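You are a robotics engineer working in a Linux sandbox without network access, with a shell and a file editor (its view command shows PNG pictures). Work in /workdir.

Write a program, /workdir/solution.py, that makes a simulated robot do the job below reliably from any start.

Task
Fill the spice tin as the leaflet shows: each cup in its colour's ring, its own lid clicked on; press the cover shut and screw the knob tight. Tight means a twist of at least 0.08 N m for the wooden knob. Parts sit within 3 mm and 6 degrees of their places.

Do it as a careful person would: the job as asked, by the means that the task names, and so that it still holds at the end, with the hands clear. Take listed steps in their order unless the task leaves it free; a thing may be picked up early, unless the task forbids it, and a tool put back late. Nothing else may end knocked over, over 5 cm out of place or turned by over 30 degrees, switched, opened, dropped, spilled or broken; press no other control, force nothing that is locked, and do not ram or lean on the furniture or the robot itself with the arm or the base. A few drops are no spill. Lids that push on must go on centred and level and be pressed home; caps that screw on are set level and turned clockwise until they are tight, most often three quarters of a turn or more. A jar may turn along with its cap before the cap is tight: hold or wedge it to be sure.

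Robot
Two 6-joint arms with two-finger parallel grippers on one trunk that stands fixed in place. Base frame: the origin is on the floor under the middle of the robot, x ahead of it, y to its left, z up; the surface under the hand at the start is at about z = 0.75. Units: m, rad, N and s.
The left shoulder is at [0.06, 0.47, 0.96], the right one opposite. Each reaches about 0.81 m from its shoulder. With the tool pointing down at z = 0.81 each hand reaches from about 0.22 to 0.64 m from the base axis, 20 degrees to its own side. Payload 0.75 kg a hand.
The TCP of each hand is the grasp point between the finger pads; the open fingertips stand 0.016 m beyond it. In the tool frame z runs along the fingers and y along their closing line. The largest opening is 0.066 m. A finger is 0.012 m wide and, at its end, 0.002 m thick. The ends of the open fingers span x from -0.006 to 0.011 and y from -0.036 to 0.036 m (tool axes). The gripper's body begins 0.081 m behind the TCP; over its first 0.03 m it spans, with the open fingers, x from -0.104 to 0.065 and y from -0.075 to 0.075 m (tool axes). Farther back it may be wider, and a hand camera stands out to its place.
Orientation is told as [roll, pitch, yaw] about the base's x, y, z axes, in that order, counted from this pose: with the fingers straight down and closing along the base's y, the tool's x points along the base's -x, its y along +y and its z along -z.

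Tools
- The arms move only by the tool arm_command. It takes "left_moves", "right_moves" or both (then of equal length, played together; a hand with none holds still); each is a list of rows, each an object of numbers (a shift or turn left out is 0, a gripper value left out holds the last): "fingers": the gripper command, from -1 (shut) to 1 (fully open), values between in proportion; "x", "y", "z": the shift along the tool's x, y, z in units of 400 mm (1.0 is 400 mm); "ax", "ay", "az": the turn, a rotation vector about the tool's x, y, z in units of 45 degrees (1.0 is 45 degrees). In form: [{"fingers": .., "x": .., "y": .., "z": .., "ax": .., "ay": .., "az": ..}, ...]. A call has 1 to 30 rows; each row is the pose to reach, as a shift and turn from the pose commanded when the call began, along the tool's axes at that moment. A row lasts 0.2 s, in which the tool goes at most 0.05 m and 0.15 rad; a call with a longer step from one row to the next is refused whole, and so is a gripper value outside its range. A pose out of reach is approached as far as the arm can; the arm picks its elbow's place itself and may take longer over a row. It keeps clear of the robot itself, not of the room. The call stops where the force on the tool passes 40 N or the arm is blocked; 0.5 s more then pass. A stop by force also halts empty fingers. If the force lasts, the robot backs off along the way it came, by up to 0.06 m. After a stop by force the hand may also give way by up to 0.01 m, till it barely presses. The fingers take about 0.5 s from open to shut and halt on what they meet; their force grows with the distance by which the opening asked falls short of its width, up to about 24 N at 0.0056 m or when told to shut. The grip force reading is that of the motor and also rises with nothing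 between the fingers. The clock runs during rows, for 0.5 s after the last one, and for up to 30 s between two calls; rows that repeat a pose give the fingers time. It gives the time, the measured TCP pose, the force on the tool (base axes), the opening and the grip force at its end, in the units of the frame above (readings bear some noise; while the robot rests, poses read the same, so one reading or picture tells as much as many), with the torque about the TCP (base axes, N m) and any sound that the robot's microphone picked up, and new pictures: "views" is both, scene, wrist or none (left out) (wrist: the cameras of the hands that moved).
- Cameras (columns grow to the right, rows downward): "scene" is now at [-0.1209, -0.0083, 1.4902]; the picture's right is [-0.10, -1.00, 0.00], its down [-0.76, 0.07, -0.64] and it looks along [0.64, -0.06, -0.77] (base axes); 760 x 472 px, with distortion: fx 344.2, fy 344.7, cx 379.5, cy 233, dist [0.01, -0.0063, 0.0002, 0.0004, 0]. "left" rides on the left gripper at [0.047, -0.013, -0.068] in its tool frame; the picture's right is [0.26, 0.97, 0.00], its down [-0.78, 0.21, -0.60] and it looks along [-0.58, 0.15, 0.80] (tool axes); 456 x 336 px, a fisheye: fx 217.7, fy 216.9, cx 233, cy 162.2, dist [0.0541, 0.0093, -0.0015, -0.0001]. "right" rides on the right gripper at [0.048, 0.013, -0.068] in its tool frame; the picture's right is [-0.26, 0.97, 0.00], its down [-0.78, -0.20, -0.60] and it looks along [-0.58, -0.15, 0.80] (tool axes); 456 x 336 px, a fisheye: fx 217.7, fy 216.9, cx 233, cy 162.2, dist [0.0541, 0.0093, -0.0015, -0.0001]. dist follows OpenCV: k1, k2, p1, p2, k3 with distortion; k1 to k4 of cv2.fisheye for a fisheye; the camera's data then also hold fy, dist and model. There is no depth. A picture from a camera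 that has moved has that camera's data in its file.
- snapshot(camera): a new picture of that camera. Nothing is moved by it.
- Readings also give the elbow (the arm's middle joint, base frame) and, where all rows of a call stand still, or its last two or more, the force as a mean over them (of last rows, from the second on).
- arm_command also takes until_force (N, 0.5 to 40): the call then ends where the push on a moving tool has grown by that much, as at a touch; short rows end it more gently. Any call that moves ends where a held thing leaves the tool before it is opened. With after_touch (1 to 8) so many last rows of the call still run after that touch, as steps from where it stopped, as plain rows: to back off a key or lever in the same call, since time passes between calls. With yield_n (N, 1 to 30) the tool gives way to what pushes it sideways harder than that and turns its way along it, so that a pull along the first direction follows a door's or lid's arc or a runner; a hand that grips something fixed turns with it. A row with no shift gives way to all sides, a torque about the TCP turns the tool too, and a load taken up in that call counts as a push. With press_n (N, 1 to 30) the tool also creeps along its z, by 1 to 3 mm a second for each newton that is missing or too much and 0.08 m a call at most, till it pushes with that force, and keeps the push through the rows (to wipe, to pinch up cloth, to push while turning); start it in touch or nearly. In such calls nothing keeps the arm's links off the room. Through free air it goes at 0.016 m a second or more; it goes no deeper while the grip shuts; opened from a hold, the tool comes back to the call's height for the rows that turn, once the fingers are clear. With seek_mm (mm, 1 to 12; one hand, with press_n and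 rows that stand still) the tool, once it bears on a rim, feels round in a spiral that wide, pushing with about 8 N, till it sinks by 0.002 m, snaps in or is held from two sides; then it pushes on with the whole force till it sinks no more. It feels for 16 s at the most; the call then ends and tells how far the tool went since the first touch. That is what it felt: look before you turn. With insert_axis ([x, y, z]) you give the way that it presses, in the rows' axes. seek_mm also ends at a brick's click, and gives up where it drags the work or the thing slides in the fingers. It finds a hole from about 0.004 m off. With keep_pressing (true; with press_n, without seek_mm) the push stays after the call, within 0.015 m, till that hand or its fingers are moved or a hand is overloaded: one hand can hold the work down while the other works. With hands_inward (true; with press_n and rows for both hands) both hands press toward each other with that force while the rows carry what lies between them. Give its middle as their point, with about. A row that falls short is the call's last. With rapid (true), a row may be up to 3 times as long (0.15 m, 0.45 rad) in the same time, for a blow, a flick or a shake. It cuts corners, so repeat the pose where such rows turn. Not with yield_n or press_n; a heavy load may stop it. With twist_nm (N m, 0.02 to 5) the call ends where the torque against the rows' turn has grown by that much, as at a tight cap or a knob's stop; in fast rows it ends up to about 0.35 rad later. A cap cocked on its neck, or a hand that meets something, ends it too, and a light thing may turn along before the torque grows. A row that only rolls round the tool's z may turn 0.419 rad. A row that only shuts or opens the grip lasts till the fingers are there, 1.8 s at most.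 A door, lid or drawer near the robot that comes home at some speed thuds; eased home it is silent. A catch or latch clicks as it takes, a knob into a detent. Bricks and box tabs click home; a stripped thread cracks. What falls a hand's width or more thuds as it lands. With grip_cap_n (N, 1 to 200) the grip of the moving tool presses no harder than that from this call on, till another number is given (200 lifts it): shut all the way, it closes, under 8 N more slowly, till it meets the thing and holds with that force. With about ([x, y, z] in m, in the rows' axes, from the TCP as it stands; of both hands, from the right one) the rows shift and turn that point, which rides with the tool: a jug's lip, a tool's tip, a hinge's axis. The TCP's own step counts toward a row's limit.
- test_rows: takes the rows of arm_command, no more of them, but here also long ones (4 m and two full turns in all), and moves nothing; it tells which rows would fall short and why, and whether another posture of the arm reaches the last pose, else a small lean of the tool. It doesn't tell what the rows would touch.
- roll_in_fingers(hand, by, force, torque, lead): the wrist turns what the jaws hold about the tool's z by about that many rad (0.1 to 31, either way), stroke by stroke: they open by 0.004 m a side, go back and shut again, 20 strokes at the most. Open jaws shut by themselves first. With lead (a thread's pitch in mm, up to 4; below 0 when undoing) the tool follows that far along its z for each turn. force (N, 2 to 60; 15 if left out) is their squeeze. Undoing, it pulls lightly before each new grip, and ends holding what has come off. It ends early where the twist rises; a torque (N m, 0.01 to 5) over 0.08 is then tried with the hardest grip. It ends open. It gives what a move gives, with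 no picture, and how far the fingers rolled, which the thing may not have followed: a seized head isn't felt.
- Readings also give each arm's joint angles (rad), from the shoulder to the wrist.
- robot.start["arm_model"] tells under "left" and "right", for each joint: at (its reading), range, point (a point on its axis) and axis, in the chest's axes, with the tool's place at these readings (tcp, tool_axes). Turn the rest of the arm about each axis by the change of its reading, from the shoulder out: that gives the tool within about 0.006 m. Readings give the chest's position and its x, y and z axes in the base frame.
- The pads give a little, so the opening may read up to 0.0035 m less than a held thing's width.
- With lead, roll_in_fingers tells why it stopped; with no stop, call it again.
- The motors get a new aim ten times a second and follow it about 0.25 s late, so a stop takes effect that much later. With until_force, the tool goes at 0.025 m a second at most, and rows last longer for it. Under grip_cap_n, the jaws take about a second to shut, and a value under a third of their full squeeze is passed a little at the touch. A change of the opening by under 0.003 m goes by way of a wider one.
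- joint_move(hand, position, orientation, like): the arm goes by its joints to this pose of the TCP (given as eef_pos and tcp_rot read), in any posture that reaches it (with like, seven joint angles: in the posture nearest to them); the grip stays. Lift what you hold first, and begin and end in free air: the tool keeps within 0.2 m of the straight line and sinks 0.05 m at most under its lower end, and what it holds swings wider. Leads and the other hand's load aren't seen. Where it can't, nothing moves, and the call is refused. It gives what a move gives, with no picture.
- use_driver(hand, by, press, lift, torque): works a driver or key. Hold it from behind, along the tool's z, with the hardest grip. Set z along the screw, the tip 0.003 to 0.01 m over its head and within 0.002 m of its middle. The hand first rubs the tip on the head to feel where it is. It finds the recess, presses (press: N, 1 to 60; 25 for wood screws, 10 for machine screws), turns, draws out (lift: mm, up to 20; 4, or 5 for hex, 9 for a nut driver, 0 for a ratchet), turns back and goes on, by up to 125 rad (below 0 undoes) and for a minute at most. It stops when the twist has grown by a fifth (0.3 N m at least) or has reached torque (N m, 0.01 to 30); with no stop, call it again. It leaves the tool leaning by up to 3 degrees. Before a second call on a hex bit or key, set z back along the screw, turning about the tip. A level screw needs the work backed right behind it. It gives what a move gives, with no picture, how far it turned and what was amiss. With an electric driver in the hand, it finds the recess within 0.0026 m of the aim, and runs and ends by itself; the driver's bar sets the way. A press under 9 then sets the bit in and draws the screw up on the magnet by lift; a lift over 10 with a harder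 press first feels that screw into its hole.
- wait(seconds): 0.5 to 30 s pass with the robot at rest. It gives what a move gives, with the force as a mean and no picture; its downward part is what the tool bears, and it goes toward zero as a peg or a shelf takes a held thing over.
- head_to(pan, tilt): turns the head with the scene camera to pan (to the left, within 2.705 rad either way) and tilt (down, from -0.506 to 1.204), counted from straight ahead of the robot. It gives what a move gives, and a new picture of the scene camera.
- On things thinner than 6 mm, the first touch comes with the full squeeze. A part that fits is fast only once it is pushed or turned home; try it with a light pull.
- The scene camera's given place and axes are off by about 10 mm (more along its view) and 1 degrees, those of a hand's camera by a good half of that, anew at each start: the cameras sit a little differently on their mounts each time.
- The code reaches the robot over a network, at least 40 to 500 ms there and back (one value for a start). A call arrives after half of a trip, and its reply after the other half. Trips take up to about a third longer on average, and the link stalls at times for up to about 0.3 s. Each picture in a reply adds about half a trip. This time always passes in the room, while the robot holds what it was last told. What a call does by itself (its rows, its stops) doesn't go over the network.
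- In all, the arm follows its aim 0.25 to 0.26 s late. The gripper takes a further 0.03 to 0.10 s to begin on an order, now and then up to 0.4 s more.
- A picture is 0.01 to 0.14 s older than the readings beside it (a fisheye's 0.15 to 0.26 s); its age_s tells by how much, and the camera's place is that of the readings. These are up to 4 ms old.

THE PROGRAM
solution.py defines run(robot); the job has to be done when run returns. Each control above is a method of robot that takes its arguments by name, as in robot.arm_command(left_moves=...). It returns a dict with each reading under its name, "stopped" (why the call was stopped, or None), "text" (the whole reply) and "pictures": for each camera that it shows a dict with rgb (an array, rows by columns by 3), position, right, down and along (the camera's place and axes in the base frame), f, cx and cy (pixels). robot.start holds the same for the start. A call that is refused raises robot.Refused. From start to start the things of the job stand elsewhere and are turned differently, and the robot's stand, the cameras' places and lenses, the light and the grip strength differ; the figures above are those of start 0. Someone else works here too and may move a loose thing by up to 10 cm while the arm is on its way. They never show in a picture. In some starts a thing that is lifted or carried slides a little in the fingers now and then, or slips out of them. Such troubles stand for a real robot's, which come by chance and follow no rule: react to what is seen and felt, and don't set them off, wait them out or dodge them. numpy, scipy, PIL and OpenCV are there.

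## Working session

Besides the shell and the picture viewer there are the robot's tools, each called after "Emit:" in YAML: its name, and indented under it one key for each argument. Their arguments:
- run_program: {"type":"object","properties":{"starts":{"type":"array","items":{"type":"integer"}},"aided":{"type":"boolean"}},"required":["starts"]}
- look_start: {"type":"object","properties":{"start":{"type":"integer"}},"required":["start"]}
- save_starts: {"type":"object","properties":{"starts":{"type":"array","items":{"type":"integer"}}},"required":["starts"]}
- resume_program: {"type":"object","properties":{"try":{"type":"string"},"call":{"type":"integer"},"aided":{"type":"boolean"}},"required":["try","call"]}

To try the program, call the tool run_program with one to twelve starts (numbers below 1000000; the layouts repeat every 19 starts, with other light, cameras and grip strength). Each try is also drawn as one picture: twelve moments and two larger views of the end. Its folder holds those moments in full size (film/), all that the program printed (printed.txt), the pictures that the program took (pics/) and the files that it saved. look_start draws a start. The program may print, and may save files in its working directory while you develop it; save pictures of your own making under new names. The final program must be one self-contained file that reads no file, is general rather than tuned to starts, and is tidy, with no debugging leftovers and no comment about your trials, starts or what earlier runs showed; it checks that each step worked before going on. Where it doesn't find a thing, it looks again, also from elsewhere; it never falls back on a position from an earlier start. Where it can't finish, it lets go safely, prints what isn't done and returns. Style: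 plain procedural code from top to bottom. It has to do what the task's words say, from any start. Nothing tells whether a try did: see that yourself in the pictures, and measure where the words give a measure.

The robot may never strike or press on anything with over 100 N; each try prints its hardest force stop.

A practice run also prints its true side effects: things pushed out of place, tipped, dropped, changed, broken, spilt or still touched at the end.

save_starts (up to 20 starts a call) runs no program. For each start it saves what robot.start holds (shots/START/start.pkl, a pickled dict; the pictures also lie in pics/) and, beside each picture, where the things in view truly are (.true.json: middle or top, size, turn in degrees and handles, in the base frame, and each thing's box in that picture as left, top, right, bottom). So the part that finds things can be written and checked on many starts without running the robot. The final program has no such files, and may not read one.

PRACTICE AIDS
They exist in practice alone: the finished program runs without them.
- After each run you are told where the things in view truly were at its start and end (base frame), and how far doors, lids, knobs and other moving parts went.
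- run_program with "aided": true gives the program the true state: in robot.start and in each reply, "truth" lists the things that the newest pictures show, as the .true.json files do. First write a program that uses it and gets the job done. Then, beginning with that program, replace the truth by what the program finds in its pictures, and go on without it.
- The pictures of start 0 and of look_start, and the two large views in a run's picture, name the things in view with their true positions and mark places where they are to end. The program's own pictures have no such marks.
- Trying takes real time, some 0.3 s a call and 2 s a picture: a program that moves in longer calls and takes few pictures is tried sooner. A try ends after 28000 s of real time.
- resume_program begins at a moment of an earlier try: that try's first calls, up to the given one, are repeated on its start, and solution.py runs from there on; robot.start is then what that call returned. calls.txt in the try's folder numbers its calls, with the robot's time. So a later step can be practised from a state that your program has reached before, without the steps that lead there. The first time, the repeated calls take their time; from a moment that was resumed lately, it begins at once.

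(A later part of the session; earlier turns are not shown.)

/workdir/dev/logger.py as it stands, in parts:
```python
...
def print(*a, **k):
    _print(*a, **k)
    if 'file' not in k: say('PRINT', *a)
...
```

Emit:
run_program:
  starts: [571,572,573,577,578,579,580,575,587,582,570,574]

```text
start 571: the program ran to its end; ended at 1026 s after 590 calls; force stops 0; side effects: none; picture: runs/045_start571/film.png
truly, at the start (base frame, m): green spice cup middle [0.31, 0.261, 0.779], turned -139.0 degrees; brown spice cup middle [0.435, 0.419, 0.777], turned 111.0 degrees; yellow spice cup middle [0.39, 0.16, 0.779], turned -90.0 degrees; red spice cup middle [0.23, 0.16, 0.779], turned -90.0 degrees; blue spice cup middle [0.39, 0.34, 0.779], turned -90.0 degrees; orange spice cup middle [0.307, 0.189, 0.779], turned -90.0 degrees; black spice cup middle [0.39, 0.25, 0.779], turned -90.0 degrees; brass spice spoon middle [0.47, 0.34, 0.786], turned -90.0 degrees; brass pestle middle [0.47, 0.16, 0.787], turned -90.0 degrees; green cup lid middle [0.23, -0.23, 0.764], turned -90.0 degrees; brown cup lid middle [0.23, 0.25, 0.764], turned -90.0 degrees; yellow cup lid middle [0.23, -0.39, 0.764], turned -90.0 degrees; red cup lid middle [0.23, -0.31, 0.764], turned -90.0 degrees; blue cup lid middle [0.288, 0.39, 0.764], turned 75.0 degrees; orange cup lid middle [0.23, -0.15, 0.764], turned -90.0 degrees; black cup lid middle [0.457, 0.222, 0.764], turned 8.0 degrees
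truly, at the end (base frame, m): green spice cup middle [0.347, -0.077, 0.783], turned -124.0 degrees; brown spice cup middle [0.402, -0.045, 0.783], turned -4.0 degrees; yellow spice cup middle [0.403, 0.019, 0.783], turned 168.0 degrees; red spice cup middle [0.348, 0.051, 0.783], turned 165.0 degrees; blue spice cup middle [0.292, 0.02, 0.783], turned -112.0 degrees; orange spice cup middle [0.292, -0.045, 0.783], turned 117.0 degrees; black spice cup middle [0.347, -0.012, 0.783], turned 7.0 degrees; brass spice spoon middle [0.305, -0.086, 0.79], turned -91.0 degrees; brass pestle middle [0.305, 0.061, 0.791], turned -99.0 degrees; green cup lid middle [0.347, -0.077, 0.804], turned 171.0 degrees; brown cup lid middle [0.402, -0.045, 0.804], turned 21.0 degrees; yellow cup lid middle [0.403, 0.019, 0.804], turned 141.0 degrees; red cup lid middle [0.348, 0.051, 0.804], turned -141.0 degrees; blue cup lid middle [0.292, 0.02, 0.804], turned 51.0 degrees; orange cup lid middle [0.292, -0.045, 0.804], turned 143.0 degrees; black cup lid middle [0.347, -0.012, 0.804], turned -89.0 degrees
The tin is filled, shut and screwed tight.

start 572: the program ran to its end; ended at 1438 s after 783 calls; force stops 0; side effects: none; picture: runs/045_start572/film.png
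truly, at the start (base frame, m): green spice cup middle [0.41, 0.1, 0.779], turned -90.0 degrees; brown spice cup middle [0.33, 0.19, 0.779], turned -90.0 degrees; yellow spice cup middle [0.507, 0.274, 0.776], turned -29.0 degrees; red spice cup middle [0.514, 0.011, 0.779], turned 151.0 degrees; blue spice cup middle [0.431, 0.271, 0.777], turned 2.0 degrees; orange spice cup middle [0.327, 0.031, 0.779], turned 170.0 degrees; black spice cup middle [0.49, 0.1, 0.779], turned -90.0 degrees; brass spice spoon middle [0.57, 0.19, 0.786], turned -90.0 degrees; brass pestle middle [0.57, 0.01, 0.787], turned -90.0 degrees; green cup lid middle [0.417, -0.321, 0.764], turned -137.0 degrees; brown cup lid middle [0.595, 0.251, 0.763], turned 25.0 degrees; yellow cup lid middle [0.33, -0.54, 0.764], turned -90.0 degrees; red cup lid middle [0.33, -0.46, 0.764], turned -90.0 degrees; blue cup lid middle [0.507, 0.176, 0.764], turned 6.0 degrees; orange cup lid middle [0.334, -0.333, 0.764], turned -87.0 degrees; black cup lid middle [0.588, 0.14, 0.764], turned 88.0 degrees
truly, at the end (base frame, m): green spice cup middle [0.448, -0.221, 0.783], turned 104.0 degrees; brown spice cup middle [0.503, -0.189, 0.783], turned 150.0 degrees; yellow spice cup middle [0.503, -0.125, 0.783], turned -144.0 degrees; blue spice cup middle [0.392, -0.126, 0.783], turned -89.0 degrees; orange spice cup middle [0.392, -0.19, 0.783], turned 54.0 degrees; black spice cup middle [0.448, -0.158, 0.783], turned -45.0 degrees; brass spice spoon middle [0.406, -0.232, 0.79], turned -89.0 degrees; brass pestle middle [0.405, -0.084, 0.791], turned -9.0 degrees; green cup lid middle [0.448, -0.221, 0.804], turned -100.0 degrees; brown cup lid middle [0.503, -0.189, 0.804], turned 20.0 degrees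; yellow cup lid middle [0.503, -0.125, 0.804], turned -45.0 degrees; red cup lid middle [0.448, -0.093, 0.804], turned -164.0 degrees; blue cup lid middle [0.392, -0.126, 0.804], turned -126.0 degrees; black cup lid middle [0.448, -0.158, 0.804], turned 157.0 degrees; tin cover middle [0.448, -0.158, 0.833], turned 125.0 degrees; wooden knob middle [0.448, -0.158, 0.856], turned 136.0 degrees
black cup: the fingers did not get hold of it
The tin is filled, shut and screwed tight.

start 573: the program ran to its end; ended at 1250 s after 683 calls; force stops 0; side effects: none; picture: runs/045_start573/film.png
truly, at the start (base frame, m): green spice cup middle [0.366, 0.422, 0.776], turned -52.0 degrees; brown spice cup middle [0.482, 0.257, 0.779], turned 29.0 degrees; yellow spice cup middle [0.49, 0.16, 0.779], turned -90.0 degrees; red spice cup middle [0.33, 0.16, 0.779], turned -90.0 degrees; blue spice cup middle [0.327, 0.293, 0.779], turned -169.0 degrees; orange spice cup middle [0.403, 0.21, 0.779], turned 165.0 degrees; black spice cup middle [0.531, 0.421, 0.777], turned 4.0 degrees; brass spice spoon middle [0.57, 0.34, 0.786], turned -90.0 degrees; brass pestle middle [0.57, 0.16, 0.787], turned -90.0 degrees; green cup lid middle [0.421, -0.184, 0.764], turned -149.0 degrees; brown cup lid middle [0.612, 0.406, 0.761], turned 100.0 degrees; yellow cup lid middle [0.309, -0.383, 0.764], turned 100.0 degrees; red cup lid middle [0.33, -0.31, 0.764], turned -90.0 degrees; blue cup lid middle [0.41, 0.34, 0.764], turned -90.0 degrees; orange cup lid middle [0.323, -0.185, 0.764], turned -175.0 degrees; black cup lid middle [0.57, 0.25, 0.764], turned -90.0 degrees
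truly, at the end (base frame, m): tin cover middle [0.436, -0.002, 0.833], turned 177.0 degrees; wooden knob middle [0.436, -0.002, 0.856], turned 156.0 degrees
black cup: the fingers did not get hold of it
The tin is filled, shut and screwed tight.

start 577: the program ran to its end; ended at 1121 s after 574 calls; force stops 1, the hardest at 40 N; side effects: none; picture: runs/045_start577/film.png
truly, at the start (base frame, m): green spice cup middle [0.337, 0.422, 0.776], turned -149.0 degrees; brown spice cup middle [0.28, 0.34, 0.779], turned -90.0 degrees; yellow spice cup middle [0.44, 0.16, 0.779], turned -90.0 degrees; red spice cup middle [0.28, 0.16, 0.779], turned -90.0 degrees; blue spice cup middle [0.433, 0.382, 0.779], turned 127.0 degrees; orange spice cup middle [0.363, 0.214, 0.779], turned 3.0 degrees; black spice cup middle [0.44, 0.25, 0.779], turned -90.0 degrees; brass spice spoon middle [0.52, 0.34, 0.786], turned -90.0 degrees; brass pestle middle [0.52, 0.16, 0.787], turned -90.0 degrees; green cup lid middle [0.28, -0.23, 0.764], turned -90.0 degrees; brown cup lid middle [0.28, 0.25, 0.764], turned -90.0 degrees; yellow cup lid middle [0.29, -0.421, 0.764], turned -171.0 degrees; red cup lid middle [0.28, -0.31, 0.764], turned -90.0 degrees; blue cup lid middle [0.529, 0.396, 0.764], turned -15.0 degrees; orange cup lid middle [0.28, -0.15, 0.764], turned -90.0 degrees; black cup lid middle [0.52, 0.25, 0.764], turned -90.0 degrees
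truly, at the end (base frame, m): green spice cup middle [0.394, -0.075, 0.783], turned -174.0 degrees; brown spice cup middle [0.449, -0.042, 0.783], turned -29.0 degrees; yellow spice cup middle [0.449, 0.021, 0.783], turned 1.0 degrees; red spice cup middle [0.393, 0.054, 0.783], turned 0.0 degrees; orange spice cup middle [0.338, -0.041, 0.783], turned -10.0 degrees; black spice cup middle [0.393, -0.01, 0.783], turned -111.0 degrees; brass pestle middle [0.352, 0.064, 0.791], turned -37.0 degrees; green cup lid middle [0.394, -0.075, 0.804], turned -62.0 degrees; brown cup lid middle [0.449, -0.042, 0.804], turned -8.0 degrees; yellow cup lid middle [0.449, 0.021, 0.804], turned 146.0 degrees; red cup lid middle [0.393, 0.054, 0.804], turned -135.0 degrees; blue cup lid middle [0.338, 0.023, 0.804], turned -62.0 degrees; orange cup lid middle [0.338, -0.041, 0.804], turned -98.0 degrees; black cup lid middle [0.393, -0.01, 0.804], turned 90.0 degrees; tin cover middle [0.394, -0.01, 0.832], turned 67.0 degrees; wooden knob middle [0.394, -0.01, 0.854], turned -55.0 degrees
brass pestle: it is not where it was
The tin is filled, shut and screwed tight.

start 578: the program ran to its end; ended at 1294 s after 734 calls; force stops 1, the hardest at 42 N; side effects: none; picture: runs/045_start578/film.png
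truly, at the start (base frame, m): green spice cup middle [0.39, 0.178, 0.779], turned -10.0 degrees; brown spice cup middle [0.346, 0.37, 0.777], turned -127.0 degrees; yellow spice cup middle [0.406, 0.103, 0.779], turned -153.0 degrees; red spice cup middle [0.253, 0.006, 0.779], turned 166.0 degrees; blue spice cup middle [0.437, 0.34, 0.779], turned 68.0 degrees; orange spice cup middle [0.288, 0.122, 0.779], turned 60.0 degrees; black spice cup middle [0.457, 0.235, 0.779], turned -2.0 degrees; brass spice spoon middle [0.52, 0.29, 0.786], turned -90.0 degrees; brass pestle middle [0.52, 0.11, 0.787], turned -90.0 degrees; green cup lid middle [0.28, -0.28, 0.764], turned -90.0 degrees; brown cup lid middle [0.28, 0.2, 0.764], turned -90.0 degrees; yellow cup lid middle [0.274, -0.472, 0.764], turned 66.0 degrees; red cup lid middle [0.28, -0.36, 0.764], turned -90.0 degrees; blue cup lid middle [0.29, 0.281, 0.764], turned -29.0 degrees; orange cup lid middle [0.366, -0.212, 0.764], turned 67.0 degrees; black cup lid middle [0.557, 0.364, 0.761], turned -147.0 degrees
truly, at the end (base frame, m): green spice cup middle [0.396, -0.128, 0.783], turned 153.0 degrees; brown spice cup middle [0.452, -0.096, 0.783], turned -92.0 degrees; yellow spice cup middle [0.451, -0.032, 0.783], turned 146.0 degrees; red spice cup middle [0.396, 0.0, 0.783], turned 128.0 degrees; orange spice cup middle [0.34, -0.096, 0.783], turned 60.0 degrees; black spice cup middle [0.396, -0.063, 0.783], turned -85.0 degrees; brass pestle middle [0.355, 0.011, 0.791], turned 99.0 degrees; green cup lid middle [0.396, -0.128, 0.804], turned -55.0 degrees; brown cup lid middle [0.452, -0.096, 0.804], turned -170.0 degrees; yellow cup lid middle [0.451, -0.032, 0.804], turned -152.0 degrees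; red cup lid middle [0.396, 0.0, 0.804], turned 98.0 degrees; blue cup lid middle [0.341, -0.031, 0.804], turned -34.0 degrees; black cup lid middle [0.396, -0.063, 0.804], turned -59.0 degrees; tin cover middle [0.396, -0.064, 0.833], turned 158.0 degrees; wooden knob middle [0.396, -0.064, 0.856], turned -62.0 degrees; marker pen middle [0.667, -0.653, 0.759], turned -110.0 degrees
green cup: it is not where it was
The tin is filled, shut and screwed tight.

start 579: the program ran to its end; ended at 1467 s after 871 calls; force stops 3, the hardest at 41 N; side effects: none; picture: runs/045_start579/film.png
truly, at the start (base frame, m): green spice cup middle [0.365, 0.185, 0.779], turned -59.0 degrees; brown spice cup middle [0.287, 0.329, 0.779], turned 168.0 degrees; yellow spice cup middle [0.348, 0.11, 0.779], turned 9.0 degrees; red spice cup middle [0.28, 0.11, 0.779], turned -90.0 degrees; blue spice cup middle [0.386, 0.377, 0.776], turned 145.0 degrees; orange spice cup middle [0.523, 0.171, 0.779], turned 105.0 degrees; black spice cup middle [0.442, 0.087, 0.779], turned 30.0 degrees; brass spice spoon middle [0.52, 0.29, 0.786], turned -90.0 degrees; brass pestle middle [0.52, 0.11, 0.787], turned -90.0 degrees; green cup lid middle [0.315, -0.225, 0.764], turned 75.0 degrees; brown cup lid middle [0.28, 0.2, 0.764], turned -90.0 degrees; yellow cup lid middle [0.274, -0.465, 0.764], turned 42.0 degrees; red cup lid middle [0.28, -0.36, 0.764], turned -90.0 degrees; blue cup lid middle [0.36, 0.29, 0.764], turned -90.0 degrees; orange cup lid middle [0.489, -0.212, 0.764], turned 0.0 degrees; black cup lid middle [0.495, 0.367, 0.762], turned -64.0 degrees
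truly, at the end (base frame, m): tin cover middle [0.39, -0.057, 0.832], turned -1.0 degrees; wooden knob middle [0.39, -0.057, 0.854], turned -84.0 degrees
brown cup: it slipped out of the fingers
brown cup: it lies badly in the fingers
black lid: it lies badly in the fingers
black lid: the fingers did not get hold of it
black lid: it does not go into its place
black lid: the fingers did not get hold of it
The tin is filled, shut and screwed tight.

start 580: the program ran to its end; ended at 1340 s after 735 calls; force stops 0; side effects: none; picture: runs/045_start580/film.png
truly, at the start (base frame, m): green spice cup middle [0.311, -0.006, 0.779], turned -85.0 degrees; brown spice cup middle [0.33, 0.19, 0.779], turned -90.0 degrees; yellow spice cup middle [0.49, 0.01, 0.779], turned -90.0 degrees; red spice cup middle [0.392, 0.186, 0.779], turned -1.0 degrees; blue spice cup middle [0.49, 0.219, 0.779], turned -33.0 degrees; orange spice cup middle [0.39, 0.032, 0.779], turned -87.0 degrees; black spice cup middle [0.49, 0.1, 0.779], turned -90.0 degrees; brass spice spoon middle [0.57, 0.19, 0.786], turned -90.0 degrees; brass pestle middle [0.57, 0.01, 0.787], turned -90.0 degrees; green cup lid middle [0.358, -0.41, 0.764], turned -49.0 degrees; brown cup lid middle [0.315, 0.101, 0.764], turned -157.0 degrees; yellow cup lid middle [0.362, -0.53, 0.764], turned 58.0 degrees; red cup lid middle [0.472, -0.306, 0.764], turned 9.0 degrees; blue cup lid middle [0.575, 0.087, 0.764], turned -46.0 degrees; orange cup lid middle [0.33, -0.3, 0.764], turned -90.0 degrees; black cup lid middle [0.593, 0.268, 0.762], turned 43.0 degrees
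truly, at the end (base frame, m): green spice cup middle [0.45, -0.226, 0.783], turned 134.0 degrees; blue spice cup middle [0.394, -0.13, 0.783], turned 10.0 degrees; orange spice cup middle [0.394, -0.194, 0.783], turned 146.0 degrees; black spice cup middle [0.45, -0.162, 0.783], turned 173.0 degrees; brass spice spoon middle [0.407, -0.235, 0.79], turned -92.0 degrees; green cup lid middle [0.45, -0.226, 0.804], turned 10.0 degrees; brown cup lid middle [0.504, -0.193, 0.804], turned 76.0 degrees; yellow cup lid middle [0.505, -0.13, 0.804], turned 104.0 degrees; red cup lid middle [0.45, -0.098, 0.804], turned -149.0 degrees; blue cup lid middle [0.394, -0.13, 0.804], turned 179.0 degrees; orange cup lid middle [0.394, -0.194, 0.804], turned -74.0 degrees; black cup lid middle [0.45, -0.162, 0.804], turned 42.0 degrees; tin cover middle [0.45, -0.161, 0.832], turned -54.0 degrees; wooden knob middle [0.45, -0.161, 0.854], turned 33.0 degrees; spice tin middle [0.45, -0.161, 0.791], turned -90.0 degrees; cream work board middle [0.45, -0.16, 0.762], turned -90.0 degrees
The tin is filled, shut and screwed tight.

start 575: the program ran to its end; ended at 1244 s after 723 calls; force stops 0; side effects: none; picture: runs/045_start575/film.png
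truly, at the start (base frame, m): green spice cup middle [0.613, 0.352, 0.779], turned 176.0 degrees; brown spice cup middle [0.309, 0.328, 0.779], turned 159.0 degrees; yellow spice cup middle [0.398, 0.092, 0.779], turned -45.0 degrees; red spice cup middle [0.308, 0.125, 0.779], turned 60.0 degrees; blue spice cup middle [0.36, 0.2, 0.779], turned 163.0 degrees; orange spice cup middle [0.525, 0.372, 0.776], turned 10.0 degrees; black spice cup middle [0.476, 0.085, 0.779], turned -180.0 degrees; brass spice spoon middle [0.57, 0.29, 0.786], turned -90.0 degrees; brass pestle middle [0.57, 0.11, 0.787], turned -90.0 degrees; green cup lid middle [0.33, -0.28, 0.764], turned -90.0 degrees; brown cup lid middle [0.49, 0.197, 0.764], turned 118.0 degrees; yellow cup lid middle [0.336, -0.451, 0.764], turned -136.0 degrees; red cup lid middle [0.33, -0.36, 0.764], turned -90.0 degrees; blue cup lid middle [0.428, 0.346, 0.764], turned -5.0 degrees; orange cup lid middle [0.33, -0.2, 0.764], turned -90.0 degrees; black cup lid middle [0.574, 0.16, 0.764], turned -90.0 degrees
truly, at the end (base frame, m): tin cover middle [0.442, -0.062, 0.832], turned -17.0 degrees; wooden knob middle [0.442, -0.062, 0.854], turned -75.0 degrees
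The tin is filled, shut and screwed tight.

start 587: the program ran to its end; ended at 1018 s after 637 calls; force stops 0; side effects: none; picture: runs/045_start587/film.png
truly, at the start (base frame, m): green spice cup middle [0.41, 0.3, 0.779], turned -90.0 degrees; brown spice cup middle [0.426, 0.377, 0.779], turned -4.0 degrees; yellow spice cup middle [0.49, 0.21, 0.779], turned -90.0 degrees; red spice cup middle [0.308, 0.188, 0.779], turned 32.0 degrees; blue spice cup middle [0.577, 0.469, 0.777], turned -160.0 degrees; orange spice cup middle [0.394, 0.181, 0.779], turned -4.0 degrees; black spice cup middle [0.475, 0.304, 0.779], turned -167.0 degrees; brass spice spoon middle [0.57, 0.39, 0.786], turned -90.0 degrees; brass pestle middle [0.57, 0.21, 0.787], turned -90.0 degrees; green cup lid middle [0.33, -0.18, 0.764], turned -90.0 degrees; brown cup lid middle [0.331, 0.365, 0.764], turned -120.0 degrees; yellow cup lid middle [0.377, -0.351, 0.764], turned -27.0 degrees; red cup lid middle [0.458, -0.242, 0.764], turned 26.0 degrees; blue cup lid middle [0.382, 0.463, 0.763], turned 92.0 degrees; orange cup lid middle [0.33, -0.1, 0.764], turned -90.0 degrees; black cup lid middle [0.559, 0.314, 0.764], turned -43.0 degrees
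truly, at the end (base frame, m): tin cover middle [0.429, 0.076, 0.833], turned -130.0 degrees; wooden knob middle [0.429, 0.076, 0.856], turned 137.0 degrees
The tin is filled, shut and screwed tight.

start 582: the program ran to its end; ended at 1078 s after 622 calls; force stops 0; side effects: none; picture: runs/045_start582/film.png
truly, at the start (base frame, m): green spice cup middle [0.31, 0.15, 0.779], turned -90.0 degrees; brown spice cup middle [0.211, 0.25, 0.779], turned 171.0 degrees; yellow spice cup middle [0.39, 0.06, 0.779], turned -90.0 degrees; red spice cup middle [0.205, 0.062, 0.779], turned 110.0 degrees; blue spice cup middle [0.407, 0.327, 0.776], turned -114.0 degrees; orange spice cup middle [0.283, 0.045, 0.779], turned 119.0 degrees; black spice cup middle [0.527, 0.307, 0.776], turned -130.0 degrees; brass spice spoon middle [0.47, 0.24, 0.786], turned -90.0 degrees; brass pestle middle [0.47, 0.06, 0.787], turned -90.0 degrees; green cup lid middle [0.23, -0.33, 0.764], turned -90.0 degrees; brown cup lid middle [0.23, 0.15, 0.764], turned -90.0 degrees; yellow cup lid middle [0.24, -0.509, 0.764], turned -81.0 degrees; red cup lid middle [0.246, -0.404, 0.764], turned 3.0 degrees; blue cup lid middle [0.298, 0.313, 0.763], turned 33.0 degrees; orange cup lid middle [0.36, -0.269, 0.764], turned 63.0 degrees; black cup lid middle [0.459, 0.133, 0.764], turned 103.0 degrees
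truly, at the end (base frame, m): green spice cup middle [0.346, -0.174, 0.783], turned 92.0 degrees; brown spice cup middle [0.402, -0.141, 0.783], turned -83.0 degrees; yellow spice cup middle [0.401, -0.078, 0.783], turned -120.0 degrees; red spice cup middle [0.347, -0.045, 0.783], turned 42.0 degrees; blue spice cup middle [0.291, -0.077, 0.783], turned -75.0 degrees; orange spice cup middle [0.29, -0.141, 0.783], turned 128.0 degrees; black spice cup middle [0.346, -0.109, 0.783], turned -166.0 degrees; brass pestle middle [0.304, -0.036, 0.791], turned -20.0 degrees; green cup lid middle [0.346, -0.174, 0.804], turned -31.0 degrees; brown cup lid middle [0.402, -0.141, 0.804], turned 83.0 degrees; yellow cup lid middle [0.401, -0.078, 0.804], turned 99.0 degrees; red cup lid middle [0.347, -0.045, 0.804], turned -27.0 degrees; blue cup lid middle [0.291, -0.077, 0.804], turned 116.0 degrees; black cup lid middle [0.346, -0.109, 0.804], turned 33.0 degrees; tin cover middle [0.346, -0.109, 0.833], turned -133.0 degrees; wooden knob middle [0.346, -0.109, 0.856], turned -47.0 degrees
wooden knob: it is not where it was
The tin is filled, shut and screwed tight.

start 570: the program ran to its end; ended at 1310 s after 638 calls; force stops 1, the hardest at 40 N; side effects: none; picture: runs/045_start570/film.png
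truly, at the start (base frame, m): green spice cup middle [0.462, 0.377, 0.776], turned -63.0 degrees; brown spice cup middle [0.604, 0.342, 0.779], turned -73.0 degrees; yellow spice cup middle [0.49, 0.11, 0.779], turned -90.0 degrees; red spice cup middle [0.33, 0.11, 0.779], turned -90.0 degrees; blue spice cup middle [0.49, 0.29, 0.779], turned -90.0 degrees; orange spice cup middle [0.41, 0.11, 0.779], turned -90.0 degrees; black spice cup middle [0.46, 0.182, 0.779], turned 34.0 degrees; brass spice spoon middle [0.57, 0.29, 0.786], turned -90.0 degrees; brass pestle middle [0.57, 0.11, 0.787], turned -90.0 degrees; green cup lid middle [0.304, -0.283, 0.764], turned -176.0 degrees; brown cup lid middle [0.33, 0.2, 0.764], turned -90.0 degrees; yellow cup lid middle [0.325, -0.49, 0.762], turned -28.0 degrees; red cup lid middle [0.33, -0.36, 0.764], turned -90.0 degrees; blue cup lid middle [0.314, 0.325, 0.764], turned -169.0 degrees; orange cup lid middle [0.451, -0.211, 0.764], turned 9.0 degrees; black cup lid middle [0.57, 0.2, 0.764], turned -90.0 degrees
truly, at the end (base frame, m): green spice cup middle [0.445, -0.12, 0.783], turned 78.0 degrees; brown spice cup middle [0.501, -0.089, 0.783], turned -106.0 degrees; yellow spice cup middle [0.503, -0.025, 0.783], turned 16.0 degrees; red spice cup middle [0.449, 0.009, 0.783], turned -52.0 degrees; blue spice cup middle [0.392, -0.022, 0.783], turned -1.0 degrees; orange spice cup middle [0.391, -0.086, 0.783], turned -106.0 degrees; black spice cup middle [0.447, -0.055, 0.783], turned 69.0 degrees; brass pestle middle [0.406, 0.02, 0.791], turned -112.0 degrees; green cup lid middle [0.445, -0.12, 0.804], turned -145.0 degrees; brown cup lid middle [0.501, -0.089, 0.804], turned -144.0 degrees;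 yellow cup lid middle [0.503, -0.025, 0.804], turned -90.0 degrees; red cup lid middle [0.449, 0.009, 0.804], turned 81.0 degrees; blue cup lid middle [0.392, -0.022, 0.804], turned 62.0 degrees; black cup lid middle [0.447, -0.055, 0.804], turned -159.0 degrees; tin cover middle [0.447, -0.055, 0.833], turned 148.0 degrees; wooden knob middle [0.447, -0.055, 0.856], turned -7.0 degrees
wooden knob: it is not where it was
The tin is filled, shut and screwed tight.

start 574: the program ran to its end; ended at 1043 s after 611 calls; force stops 0; side effects: none; picture: runs/045_start574/film.png
truly, at the start (base frame, m): green spice cup middle [0.362, 0.406, 0.779], turned 128.0 degrees; brown spice cup middle [0.28, 0.34, 0.779], turned -90.0 degrees; yellow spice cup middle [0.44, 0.16, 0.779], turned -90.0 degrees; red spice cup middle [0.28, 0.192, 0.779], turned -37.0 degrees; blue spice cup middle [0.435, 0.291, 0.779], turned 71.0 degrees; orange spice cup middle [0.258, 0.055, 0.779], turned -94.0 degrees; black spice cup middle [0.495, 0.408, 0.779], turned 92.0 degrees; brass spice spoon middle [0.52, 0.34, 0.786], turned -90.0 degrees; brass pestle middle [0.52, 0.16, 0.787], turned -90.0 degrees; green cup lid middle [0.363, -0.178, 0.764], turned 14.0 degrees; brown cup lid middle [0.357, 0.291, 0.764], turned 100.0 degrees; yellow cup lid middle [0.278, -0.408, 0.764], turned -93.0 degrees; red cup lid middle [0.26, -0.322, 0.764], turned 5.0 degrees; blue cup lid middle [0.262, 0.405, 0.764], turned 92.0 degrees; orange cup lid middle [0.28, -0.15, 0.764], turned -90.0 degrees; black cup lid middle [0.52, 0.25, 0.764], turned -90.0 degrees
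truly, at the end (base frame, m): green spice cup middle [0.388, -0.073, 0.783], turned 96.0 degrees; brown spice cup middle [0.445, -0.043, 0.783], turned -31.0 degrees; yellow spice cup middle [0.448, 0.021, 0.783], turned 3.0 degrees; red spice cup middle [0.395, 0.055, 0.783], turned 43.0 degrees; orange spice cup middle [0.335, -0.039, 0.783], turned 143.0 degrees; black spice cup middle [0.392, -0.008, 0.783], turned 49.0 degrees; brass pestle middle [0.353, 0.066, 0.791], turned 119.0 degrees; green cup lid middle [0.388, -0.073, 0.804], turned 39.0 degrees; brown cup lid middle [0.445, -0.043, 0.804], turned -14.0 degrees; yellow cup lid middle [0.448, 0.021, 0.804], turned 44.0 degrees; red cup lid middle [0.395, 0.055, 0.804], turned -35.0 degrees; blue cup lid middle [0.338, 0.026, 0.804], turned 63.0 degrees; orange cup lid middle [0.335, -0.039, 0.804], turned -99.0 degrees; black cup lid middle [0.392, -0.008, 0.804], turned -100.0 degrees; tin cover middle [0.392, -0.009, 0.833], turned 88.0 degrees; wooden knob middle [0.392, -0.009, 0.856], turned -142.0 degrees
The tin is filled, shut and screwed tight.
```

```bash
cd /workdir; ls runs/045_start571 runs/045_start571/film; cat dev/ev.sh; for s in 571 573 579; do echo == $s; cat runs/045_start$s/printed.txt; done
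```

```text
runs/045_start571:
calls.txt
film
film.png
pics
printed.txt
solution.py

runs/045_start571/film:
00_0s.png
01_36s.png
02_65s.png
03_120s.png
04_174s.png
05_251s.png
06_317s.png
07_442s.png
08_620s.png
09_819s.png
10_909s.png
11_1026s.png
#!/bin/bash
# usage: ev.sh 030_57 from to [grep -v pattern]
f=$(ls -d runs/${1/_/_start})/say.txt
awk -v a=$2 -v b=$3 '{n=substr($1,2)+0} n>=a && n<=b' $f | grep -v "${4:-    tin\|ADVANCE}" | sed "s/'//g; s/take_//g; s/ stopover: None//; s/  */ /g; s/\[ /[/g; s/stops so far.*//" | uniq -f2 | cut -c1-${5:-170}
== 571
The tin is filled, shut and screwed tight.
== 573
black cup: the fingers did not get hold of it
The tin is filled, shut and screwed tight.
== 579
brown cup: it slipped out of the fingers
brown cup: it lies badly in the fingers
black lid: it lies badly in the fingers
black lid: the fingers did not get hold of it
black lid: it does not go into its place
black lid: the fingers did not get hold of it
The tin is filled, shut and screwed tight.
```

View /workdir/runs/045_start571/film.png

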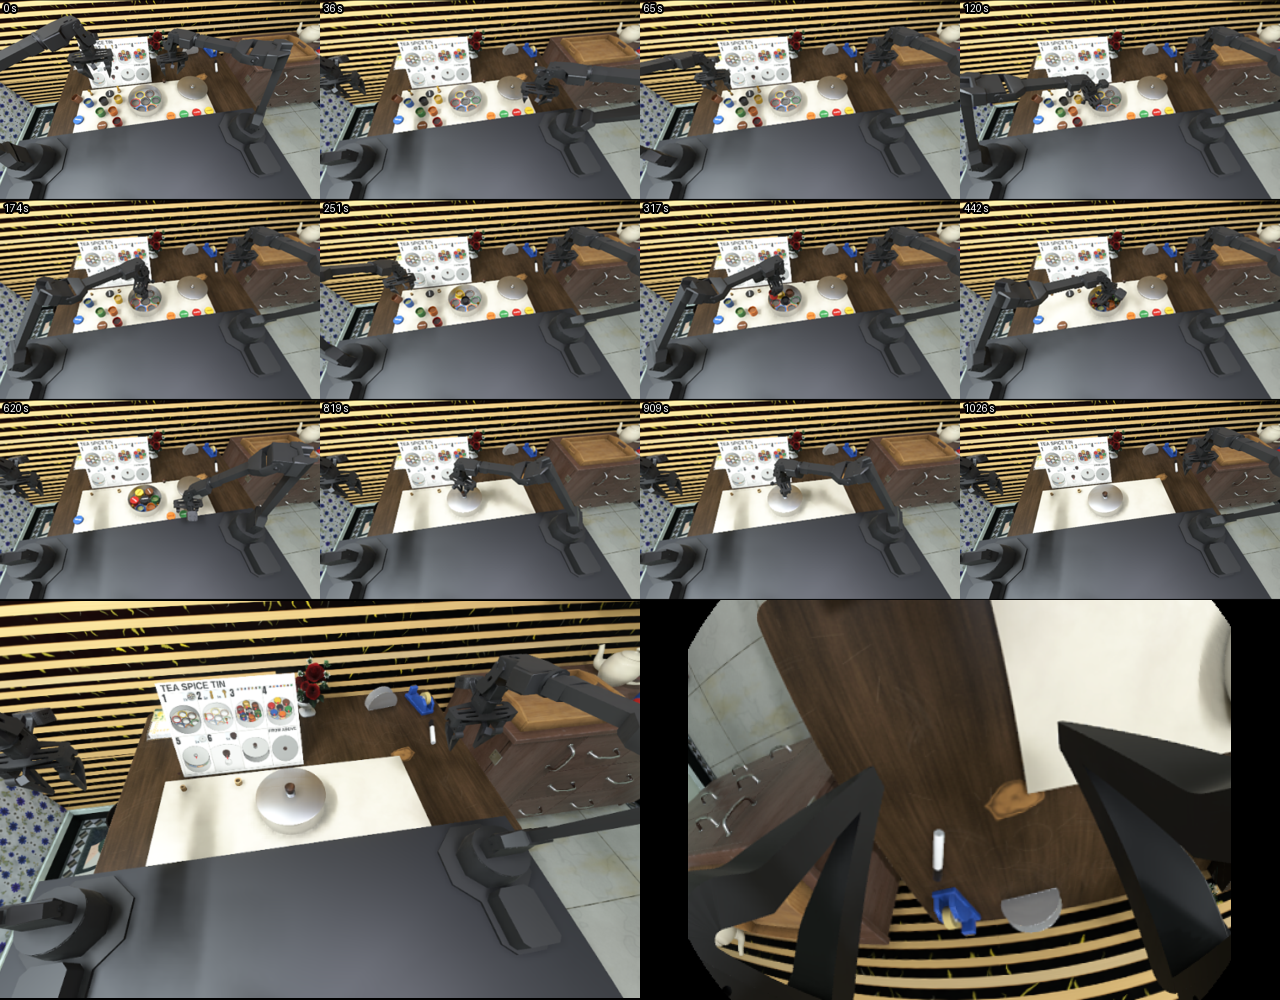

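```bash
cd /workdir; for s in 573 579 575 587; do echo == $s; ls runs/045_start$s/film | tr '\n' ' '; ls runs/045_start$s/pics | wc -l; ls runs/045_start$s/pics | grep scene.png | tr '\n' ' '; done; grep -n "def run" -A70 solution.py | tail -90
```

```text
== 573
00_0s.png 01_39s.png 02_102s.png 03_151s.png 04_218s.png 05_308s.png 06_427s.png 07_595s.png 08_818s.png 09_957s.png 10_1126s.png 11_1250s.png 332
000_scene.png 004_scene.png == 579
00_0s.png 01_34s.png 02_112s.png 03_164s.png 04_229s.png 05_370s.png 06_513s.png 07_782s.png 08_914s.png 09_1069s.png 10_1319s.png 11_1467s.png 424
000_scene.png 004_scene.png == 575
00_0s.png 01_34s.png 02_98s.png 03_143s.png 04_209s.png 05_293s.png 06_406s.png 07_568s.png 08_786s.png 09_927s.png 10_1091s.png 11_1244s.png 336
000_scene.png 004_scene.png == 587
00_0s.png 01_37s.png 02_64s.png 03_122s.png 04_183s.png 05_258s.png 06_320s.png 07_443s.png 08_608s.png 09_793s.png 10_881s.png 11_1018s.png 296
000_scene.png 004_scene.png 1938:def run(robot):
1939-    begin(robot)
1940-    try:
1941-        persist('survey', survey, lambda: state['loose'])
1942-        for part in PARTS:
1943-            persist(' '.join(part), lambda: advance(part), lambda: part in state['placed'])
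1944-        persist("tin's return", lambda: slide_tin((mat_pose() - tin_pose())[:3, 3]),
1945-                lambda: off_centre(mat_pose()[:3, 3]) < 0.016)
1946-        print('The tin is filled, shut and screwed tight.')
1947-    except Setback as setback:
1948-        missing = [' '.join(part) for part in PARTS if part not in state['placed']]
1949-        print(f"Not finished: {setback}. Parts not in place: {', '.join(missing) or 'none'}.")
1950-    for step in (free_hands, lambda: park('left'), lambda: park('right')):
1951-        try:
1952-            step()
1953-        except Setback as setback:
1954-            print(f'Clearing the hands: {setback}')
```

```bash
cd /workdir; python3 - <<'E'
from PIL import Image, ImageDraw
import glob
rows=[]
for s in (573,579,575,587):
    fs=sorted(glob.glob(f'runs/045_start{s}/film/*.png'))
    ims=[]
    for f in (fs[8],fs[9],fs[10],fs[11]):
        im=Image.open(f).convert('RGB'); 
        w,h=im.size
        im=im.crop((int(w*0.2),int(h*0.2),int(w*0.75),int(h*0.7))).resize((418,236))
        ImageDraw.Draw(im).text((3,3),f'{s} {f.split("/")[-1]}',fill=(255,0,0))
        ims.append(im)
    rows.append(ims)
W=Image.new('RGB',(418*4,236*4))
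for r,ims in enumerate(rows):
    for c,im in enumerate(ims): W.paste(im,(c*418,r*236))
W.save('/tmp/f045.png'); print(Image.open(fs[0]).size)
E
grep -n "PARTS\b" solution.py | head; sed -n 1,40p runs/045_start579/calls.txt | cut -c1-150 | head -8
```

```text
(640, 400)
72:PARTS = [PESTLE, SPOON] + [(colour, kind) for kind in ('cup', 'lid') for colour in COLOURS] + [COVER, KNOB]
718:             for part in PARTS}
1942:        for part in PARTS:
1948:        missing = [' '.join(part) for part in PARTS if part not in state['placed']]
1 4.0 s arm_command
2 7.7 s arm_command
3 7.8 s snapshot
4 12.3 s arm_command
5 12.4 s snapshot
6 16.1 s arm_command
7 16.2 s snapshot
8 21.9 s arm_command
```

View /tmp/f045.png

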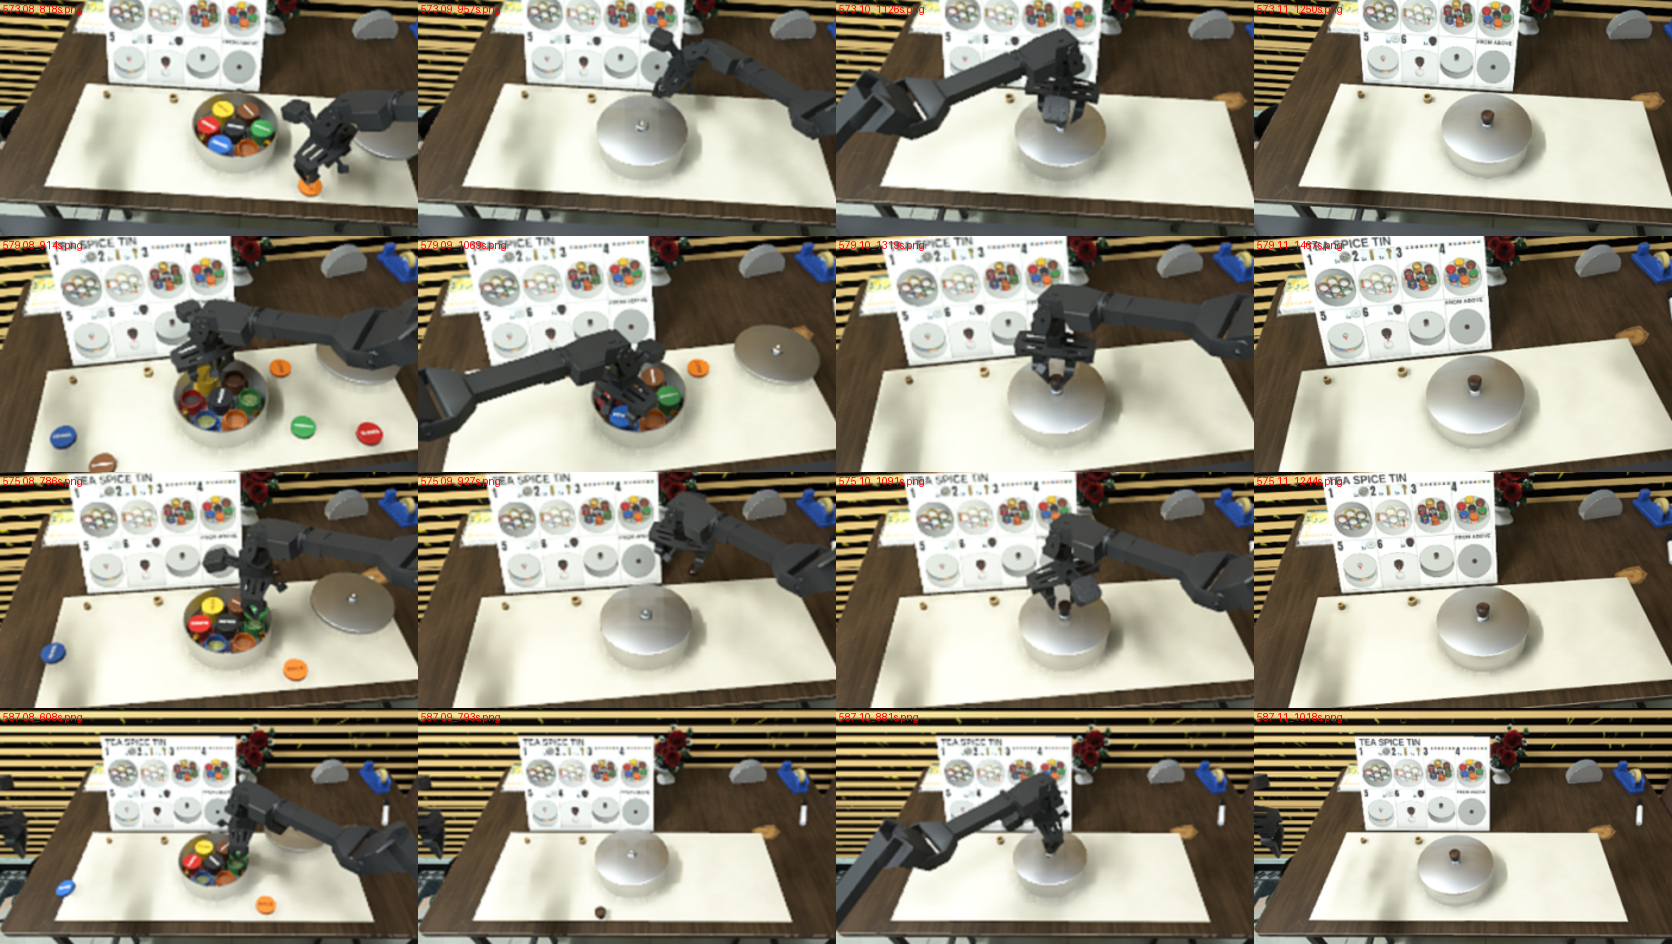

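```bash
cd /workdir; cp solution.py dev/solution_final_045.py; cmp solution.py runs/045_start571/solution.py && echo same; for s in 573 579 575 587; do echo == $s; awk '{print $4}' runs/045_start$s/calls.txt | sort | uniq -c | tr '\n' ' '; echo; done; ls runs/045_start573/pics | tail -8; ls runs/045_start573/pics | head -12; cat runs/045_start573/pics/$(ls runs/045_start573/pics | grep json | tail -1) | head -c 600; grep -n "^def tighten" -A48 solution.py
```

```text
same
== 573
    520 arm_command     163 snapshot 
== 579
    662 arm_command     209 snapshot 
== 575
    558 arm_command     165 snapshot 
== 587
    492 arm_command     145 snapshot 
713_left.json
713_left.png
721_left.json
721_left.png
724_right.json
724_right.png
732_right.json
732_right.png
000_left.json
000_left.png
000_right.json
000_right.png
000_scene.json
000_scene.png
004_scene.json
004_scene.png
007_right.json
007_right.png
009_right.json
009_right.png
{"position": [0.4648, -0.073, 0.9697], "right": [-0.9384, -0.3307, 0.0997], "down": [-0.0621, 0.4456, 0.8931], "along": [-0.3398, 0.832, -0.4387], "f": 217.7, "cx": 233.0, "cy": 162.2, "fy": 216.9, "dist": [0.0541, 0.0093, -0.0015, -0.0001], "model": "fisheye", "age_s": 0.182}1787:def tighten():
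1788-    """Turn the knob down its stud stroke by stroke, till it is tight on a cover that is still shut."""
1789-    hand, height = min(HANDS, key=screwing_cost), ENTRY['knob'] - 0.0005
1790-    park(other_hand(hand))
1791-    travel(hand, screwing_pose(hand, 2.7, 0.025), gap=0.044)
1792-    for _ in range(12):
1793-        if not state['snapped']:
1794-            press_home(hand, COVER)
1795-        seen_height = knob_height(hand, height)
1796-        glide(hand, screwing_pose(hand, 2.62, height), 0.01, gap=0.044)
1797-        settle(hand, screwing_pose(hand, 2.55, height), PAD, 0.001)
1798-        if abs(work_fingers(hand, 0) - GRIP['knob'][1]) > 0.005:
1799-            knob_is_off()
1800-        stroke = [screwing_pose(hand, roll, height) for roll in np.arange(2.45, -2.4, -0.13)]
1801-        resisted = not follow(hand, stroke, push=6, twist_nm=0.13) or state['reading'][hand + '_wrist_torque'][2] > 0.17
1802-        height = max(0, height - (read_joints(hand)[5] + 2.55) * THREAD_PITCH / (2 * np.pi))
1803-        tight = resisted and min(height, seen_height) < 0.003 and is_tight(hand)
1804-        glide(hand, tool_pose(hand))
1805-        work_fingers(hand, 0.044)
1806-        if tight:
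1807-            glide(hand, raised(tool_pose(hand), 0.02))
1808-            knob_height(hand, 0)
1809-            if not press_home(hand, COVER) and state['snapped']:
1810-                note_placed(KNOB, seat_of(KNOB))
1811-                return
1812-        back = np.linspace(-read_joints(hand)[5], 2.7, 15)[1:]
1813-        follow(hand, [screwing_pose(hand, roll, height + 0.03 * tight) for roll in back], rapid=True)
1814-    raise Setback('it does not get tight')
1815-
1816-
1817-def slide_tin(shift):
1818-    """Slide the shut tin along the mat by the cover's boss or by the knob."""
1819-    part = KNOB if KNOB in state['placed'] else COVER
1820-    ways = holds(part, where(part), 0.014)
1821-    if not ways:
1822-        raise Setback('no hand can reach the tin')
1823-    key = min(ways, key=lambda key: ways[key][0])
1824-    hand, grip = key[0], ways[key][1]
1825-    park(other_hand(hand))
1826-    travel(hand, raised(where(part) @ grip, HOVER), gap=OPEN)
1827-    tie_view(look(hand))
1828-    grasp(part, key, grip)
1829-    start = tool_pose(hand)
1830-    glide(hand, nudge(start, np.r_[shift, 0, 0, 0]), 0.005, push=5)
1831-    move_tin(nudge(tin_pose(), np.r_[(tool_pose(hand) - start)[:2, 3], 0, 0, 0, 0]))
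1832-    let_go(hand, 0.014)
1833-    tin_may_have_slid(0.003)
1834-    tie_view(look(hand))
1835-    if not state['snapped']:
```

```bash
cd /workdir; grep -n "^def is_tight" -A22 solution.py; python3 - <<'E'
from PIL import Image, ImageDraw
import glob,re
# the snapshots in order <-> call numbers
rows=[]
for s,(a,b) in {573:(835,925),579:(1110,1220),575:(820,915),587:(670,770)}.items():
    calls=[l.split() for l in open(f'runs/045_start{s}/calls.txt')]
    snaps=[(int(c[0]),float(c[1])) for c in calls if c[3]=='snapshot']
    pics=[p for p in sorted(glob.glob(f'runs/045_start{s}/pics/*.png')) if not p.split('/')[-1].startswith('000')]
    print(s,len(snaps),len(pics))
    sel=[(n,t,p) for (n,t),p in zip(snaps,pics) if a<=t<=b]
    step=max(1,len(sel)//10+ (len(sel)%10>0))
    ims=[]
    for n,t,p in sel[::step][:10]:
        im=Image.open(p).convert('RGB').resize((190,140)); ImageDraw.Draw(im).text((3,3),f'{s} c{n} {t:.0f}s',fill=(255,0,0)); ims.append(im)
    rows.append(ims)
W=Image.new('RGB',(1900,140*4))
for r,ims in enumerate(rows):
    for c,im in enumerate(ims): W.paste(im,(c*190,r*140))
W.save('/tmp/g045.png')
E
```

```text
1776:def is_tight(hand):
1777-    """Roll on in small steps; does the twist rise to that of a tight knob? Where it only just does, give one step more."""
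1778-    start, twists = tool_pose(hand), [0]
1779-    for angle in np.arange(0.05, 0.5, 0.05):
1780-        if read_joints(hand)[5] > 2.95 or twists[-1] > TIGHT + 0.08 or max(twists[:-1], default=0) > TIGHT:
1781-            break
1782-        follow(hand, [start @ pose(axes=about('z', angle))], push=6)
1783-        twists.append(state['reading'][hand + '_wrist_torque'][2])
1784-    return max(twists) > TIGHT
1785-
1786-
1787-def tighten():
1788-    """Turn the knob down its stud stroke by stroke, till it is tight on a cover that is still shut."""
1789-    hand, height = min(HANDS, key=screwing_cost), ENTRY['knob'] - 0.0005
1790-    park(other_hand(hand))
1791-    travel(hand, screwing_pose(hand, 2.7, 0.025), gap=0.044)
1792-    for _ in range(12):
1793-        if not state['snapped']:
1794-            press_home(hand, COVER)
1795-        seen_height = knob_height(hand, height)
1796-        glide(hand, screwing_pose(hand, 2.62, height), 0.01, gap=0.044)
1797-        settle(hand, screwing_pose(hand, 2.55, height), PAD, 0.001)
1798-        if abs(work_fingers(hand, 0) - GRIP['knob'][1]) > 0.005:
573 163 163
579 209 209
575 165 165
587 145 145
```

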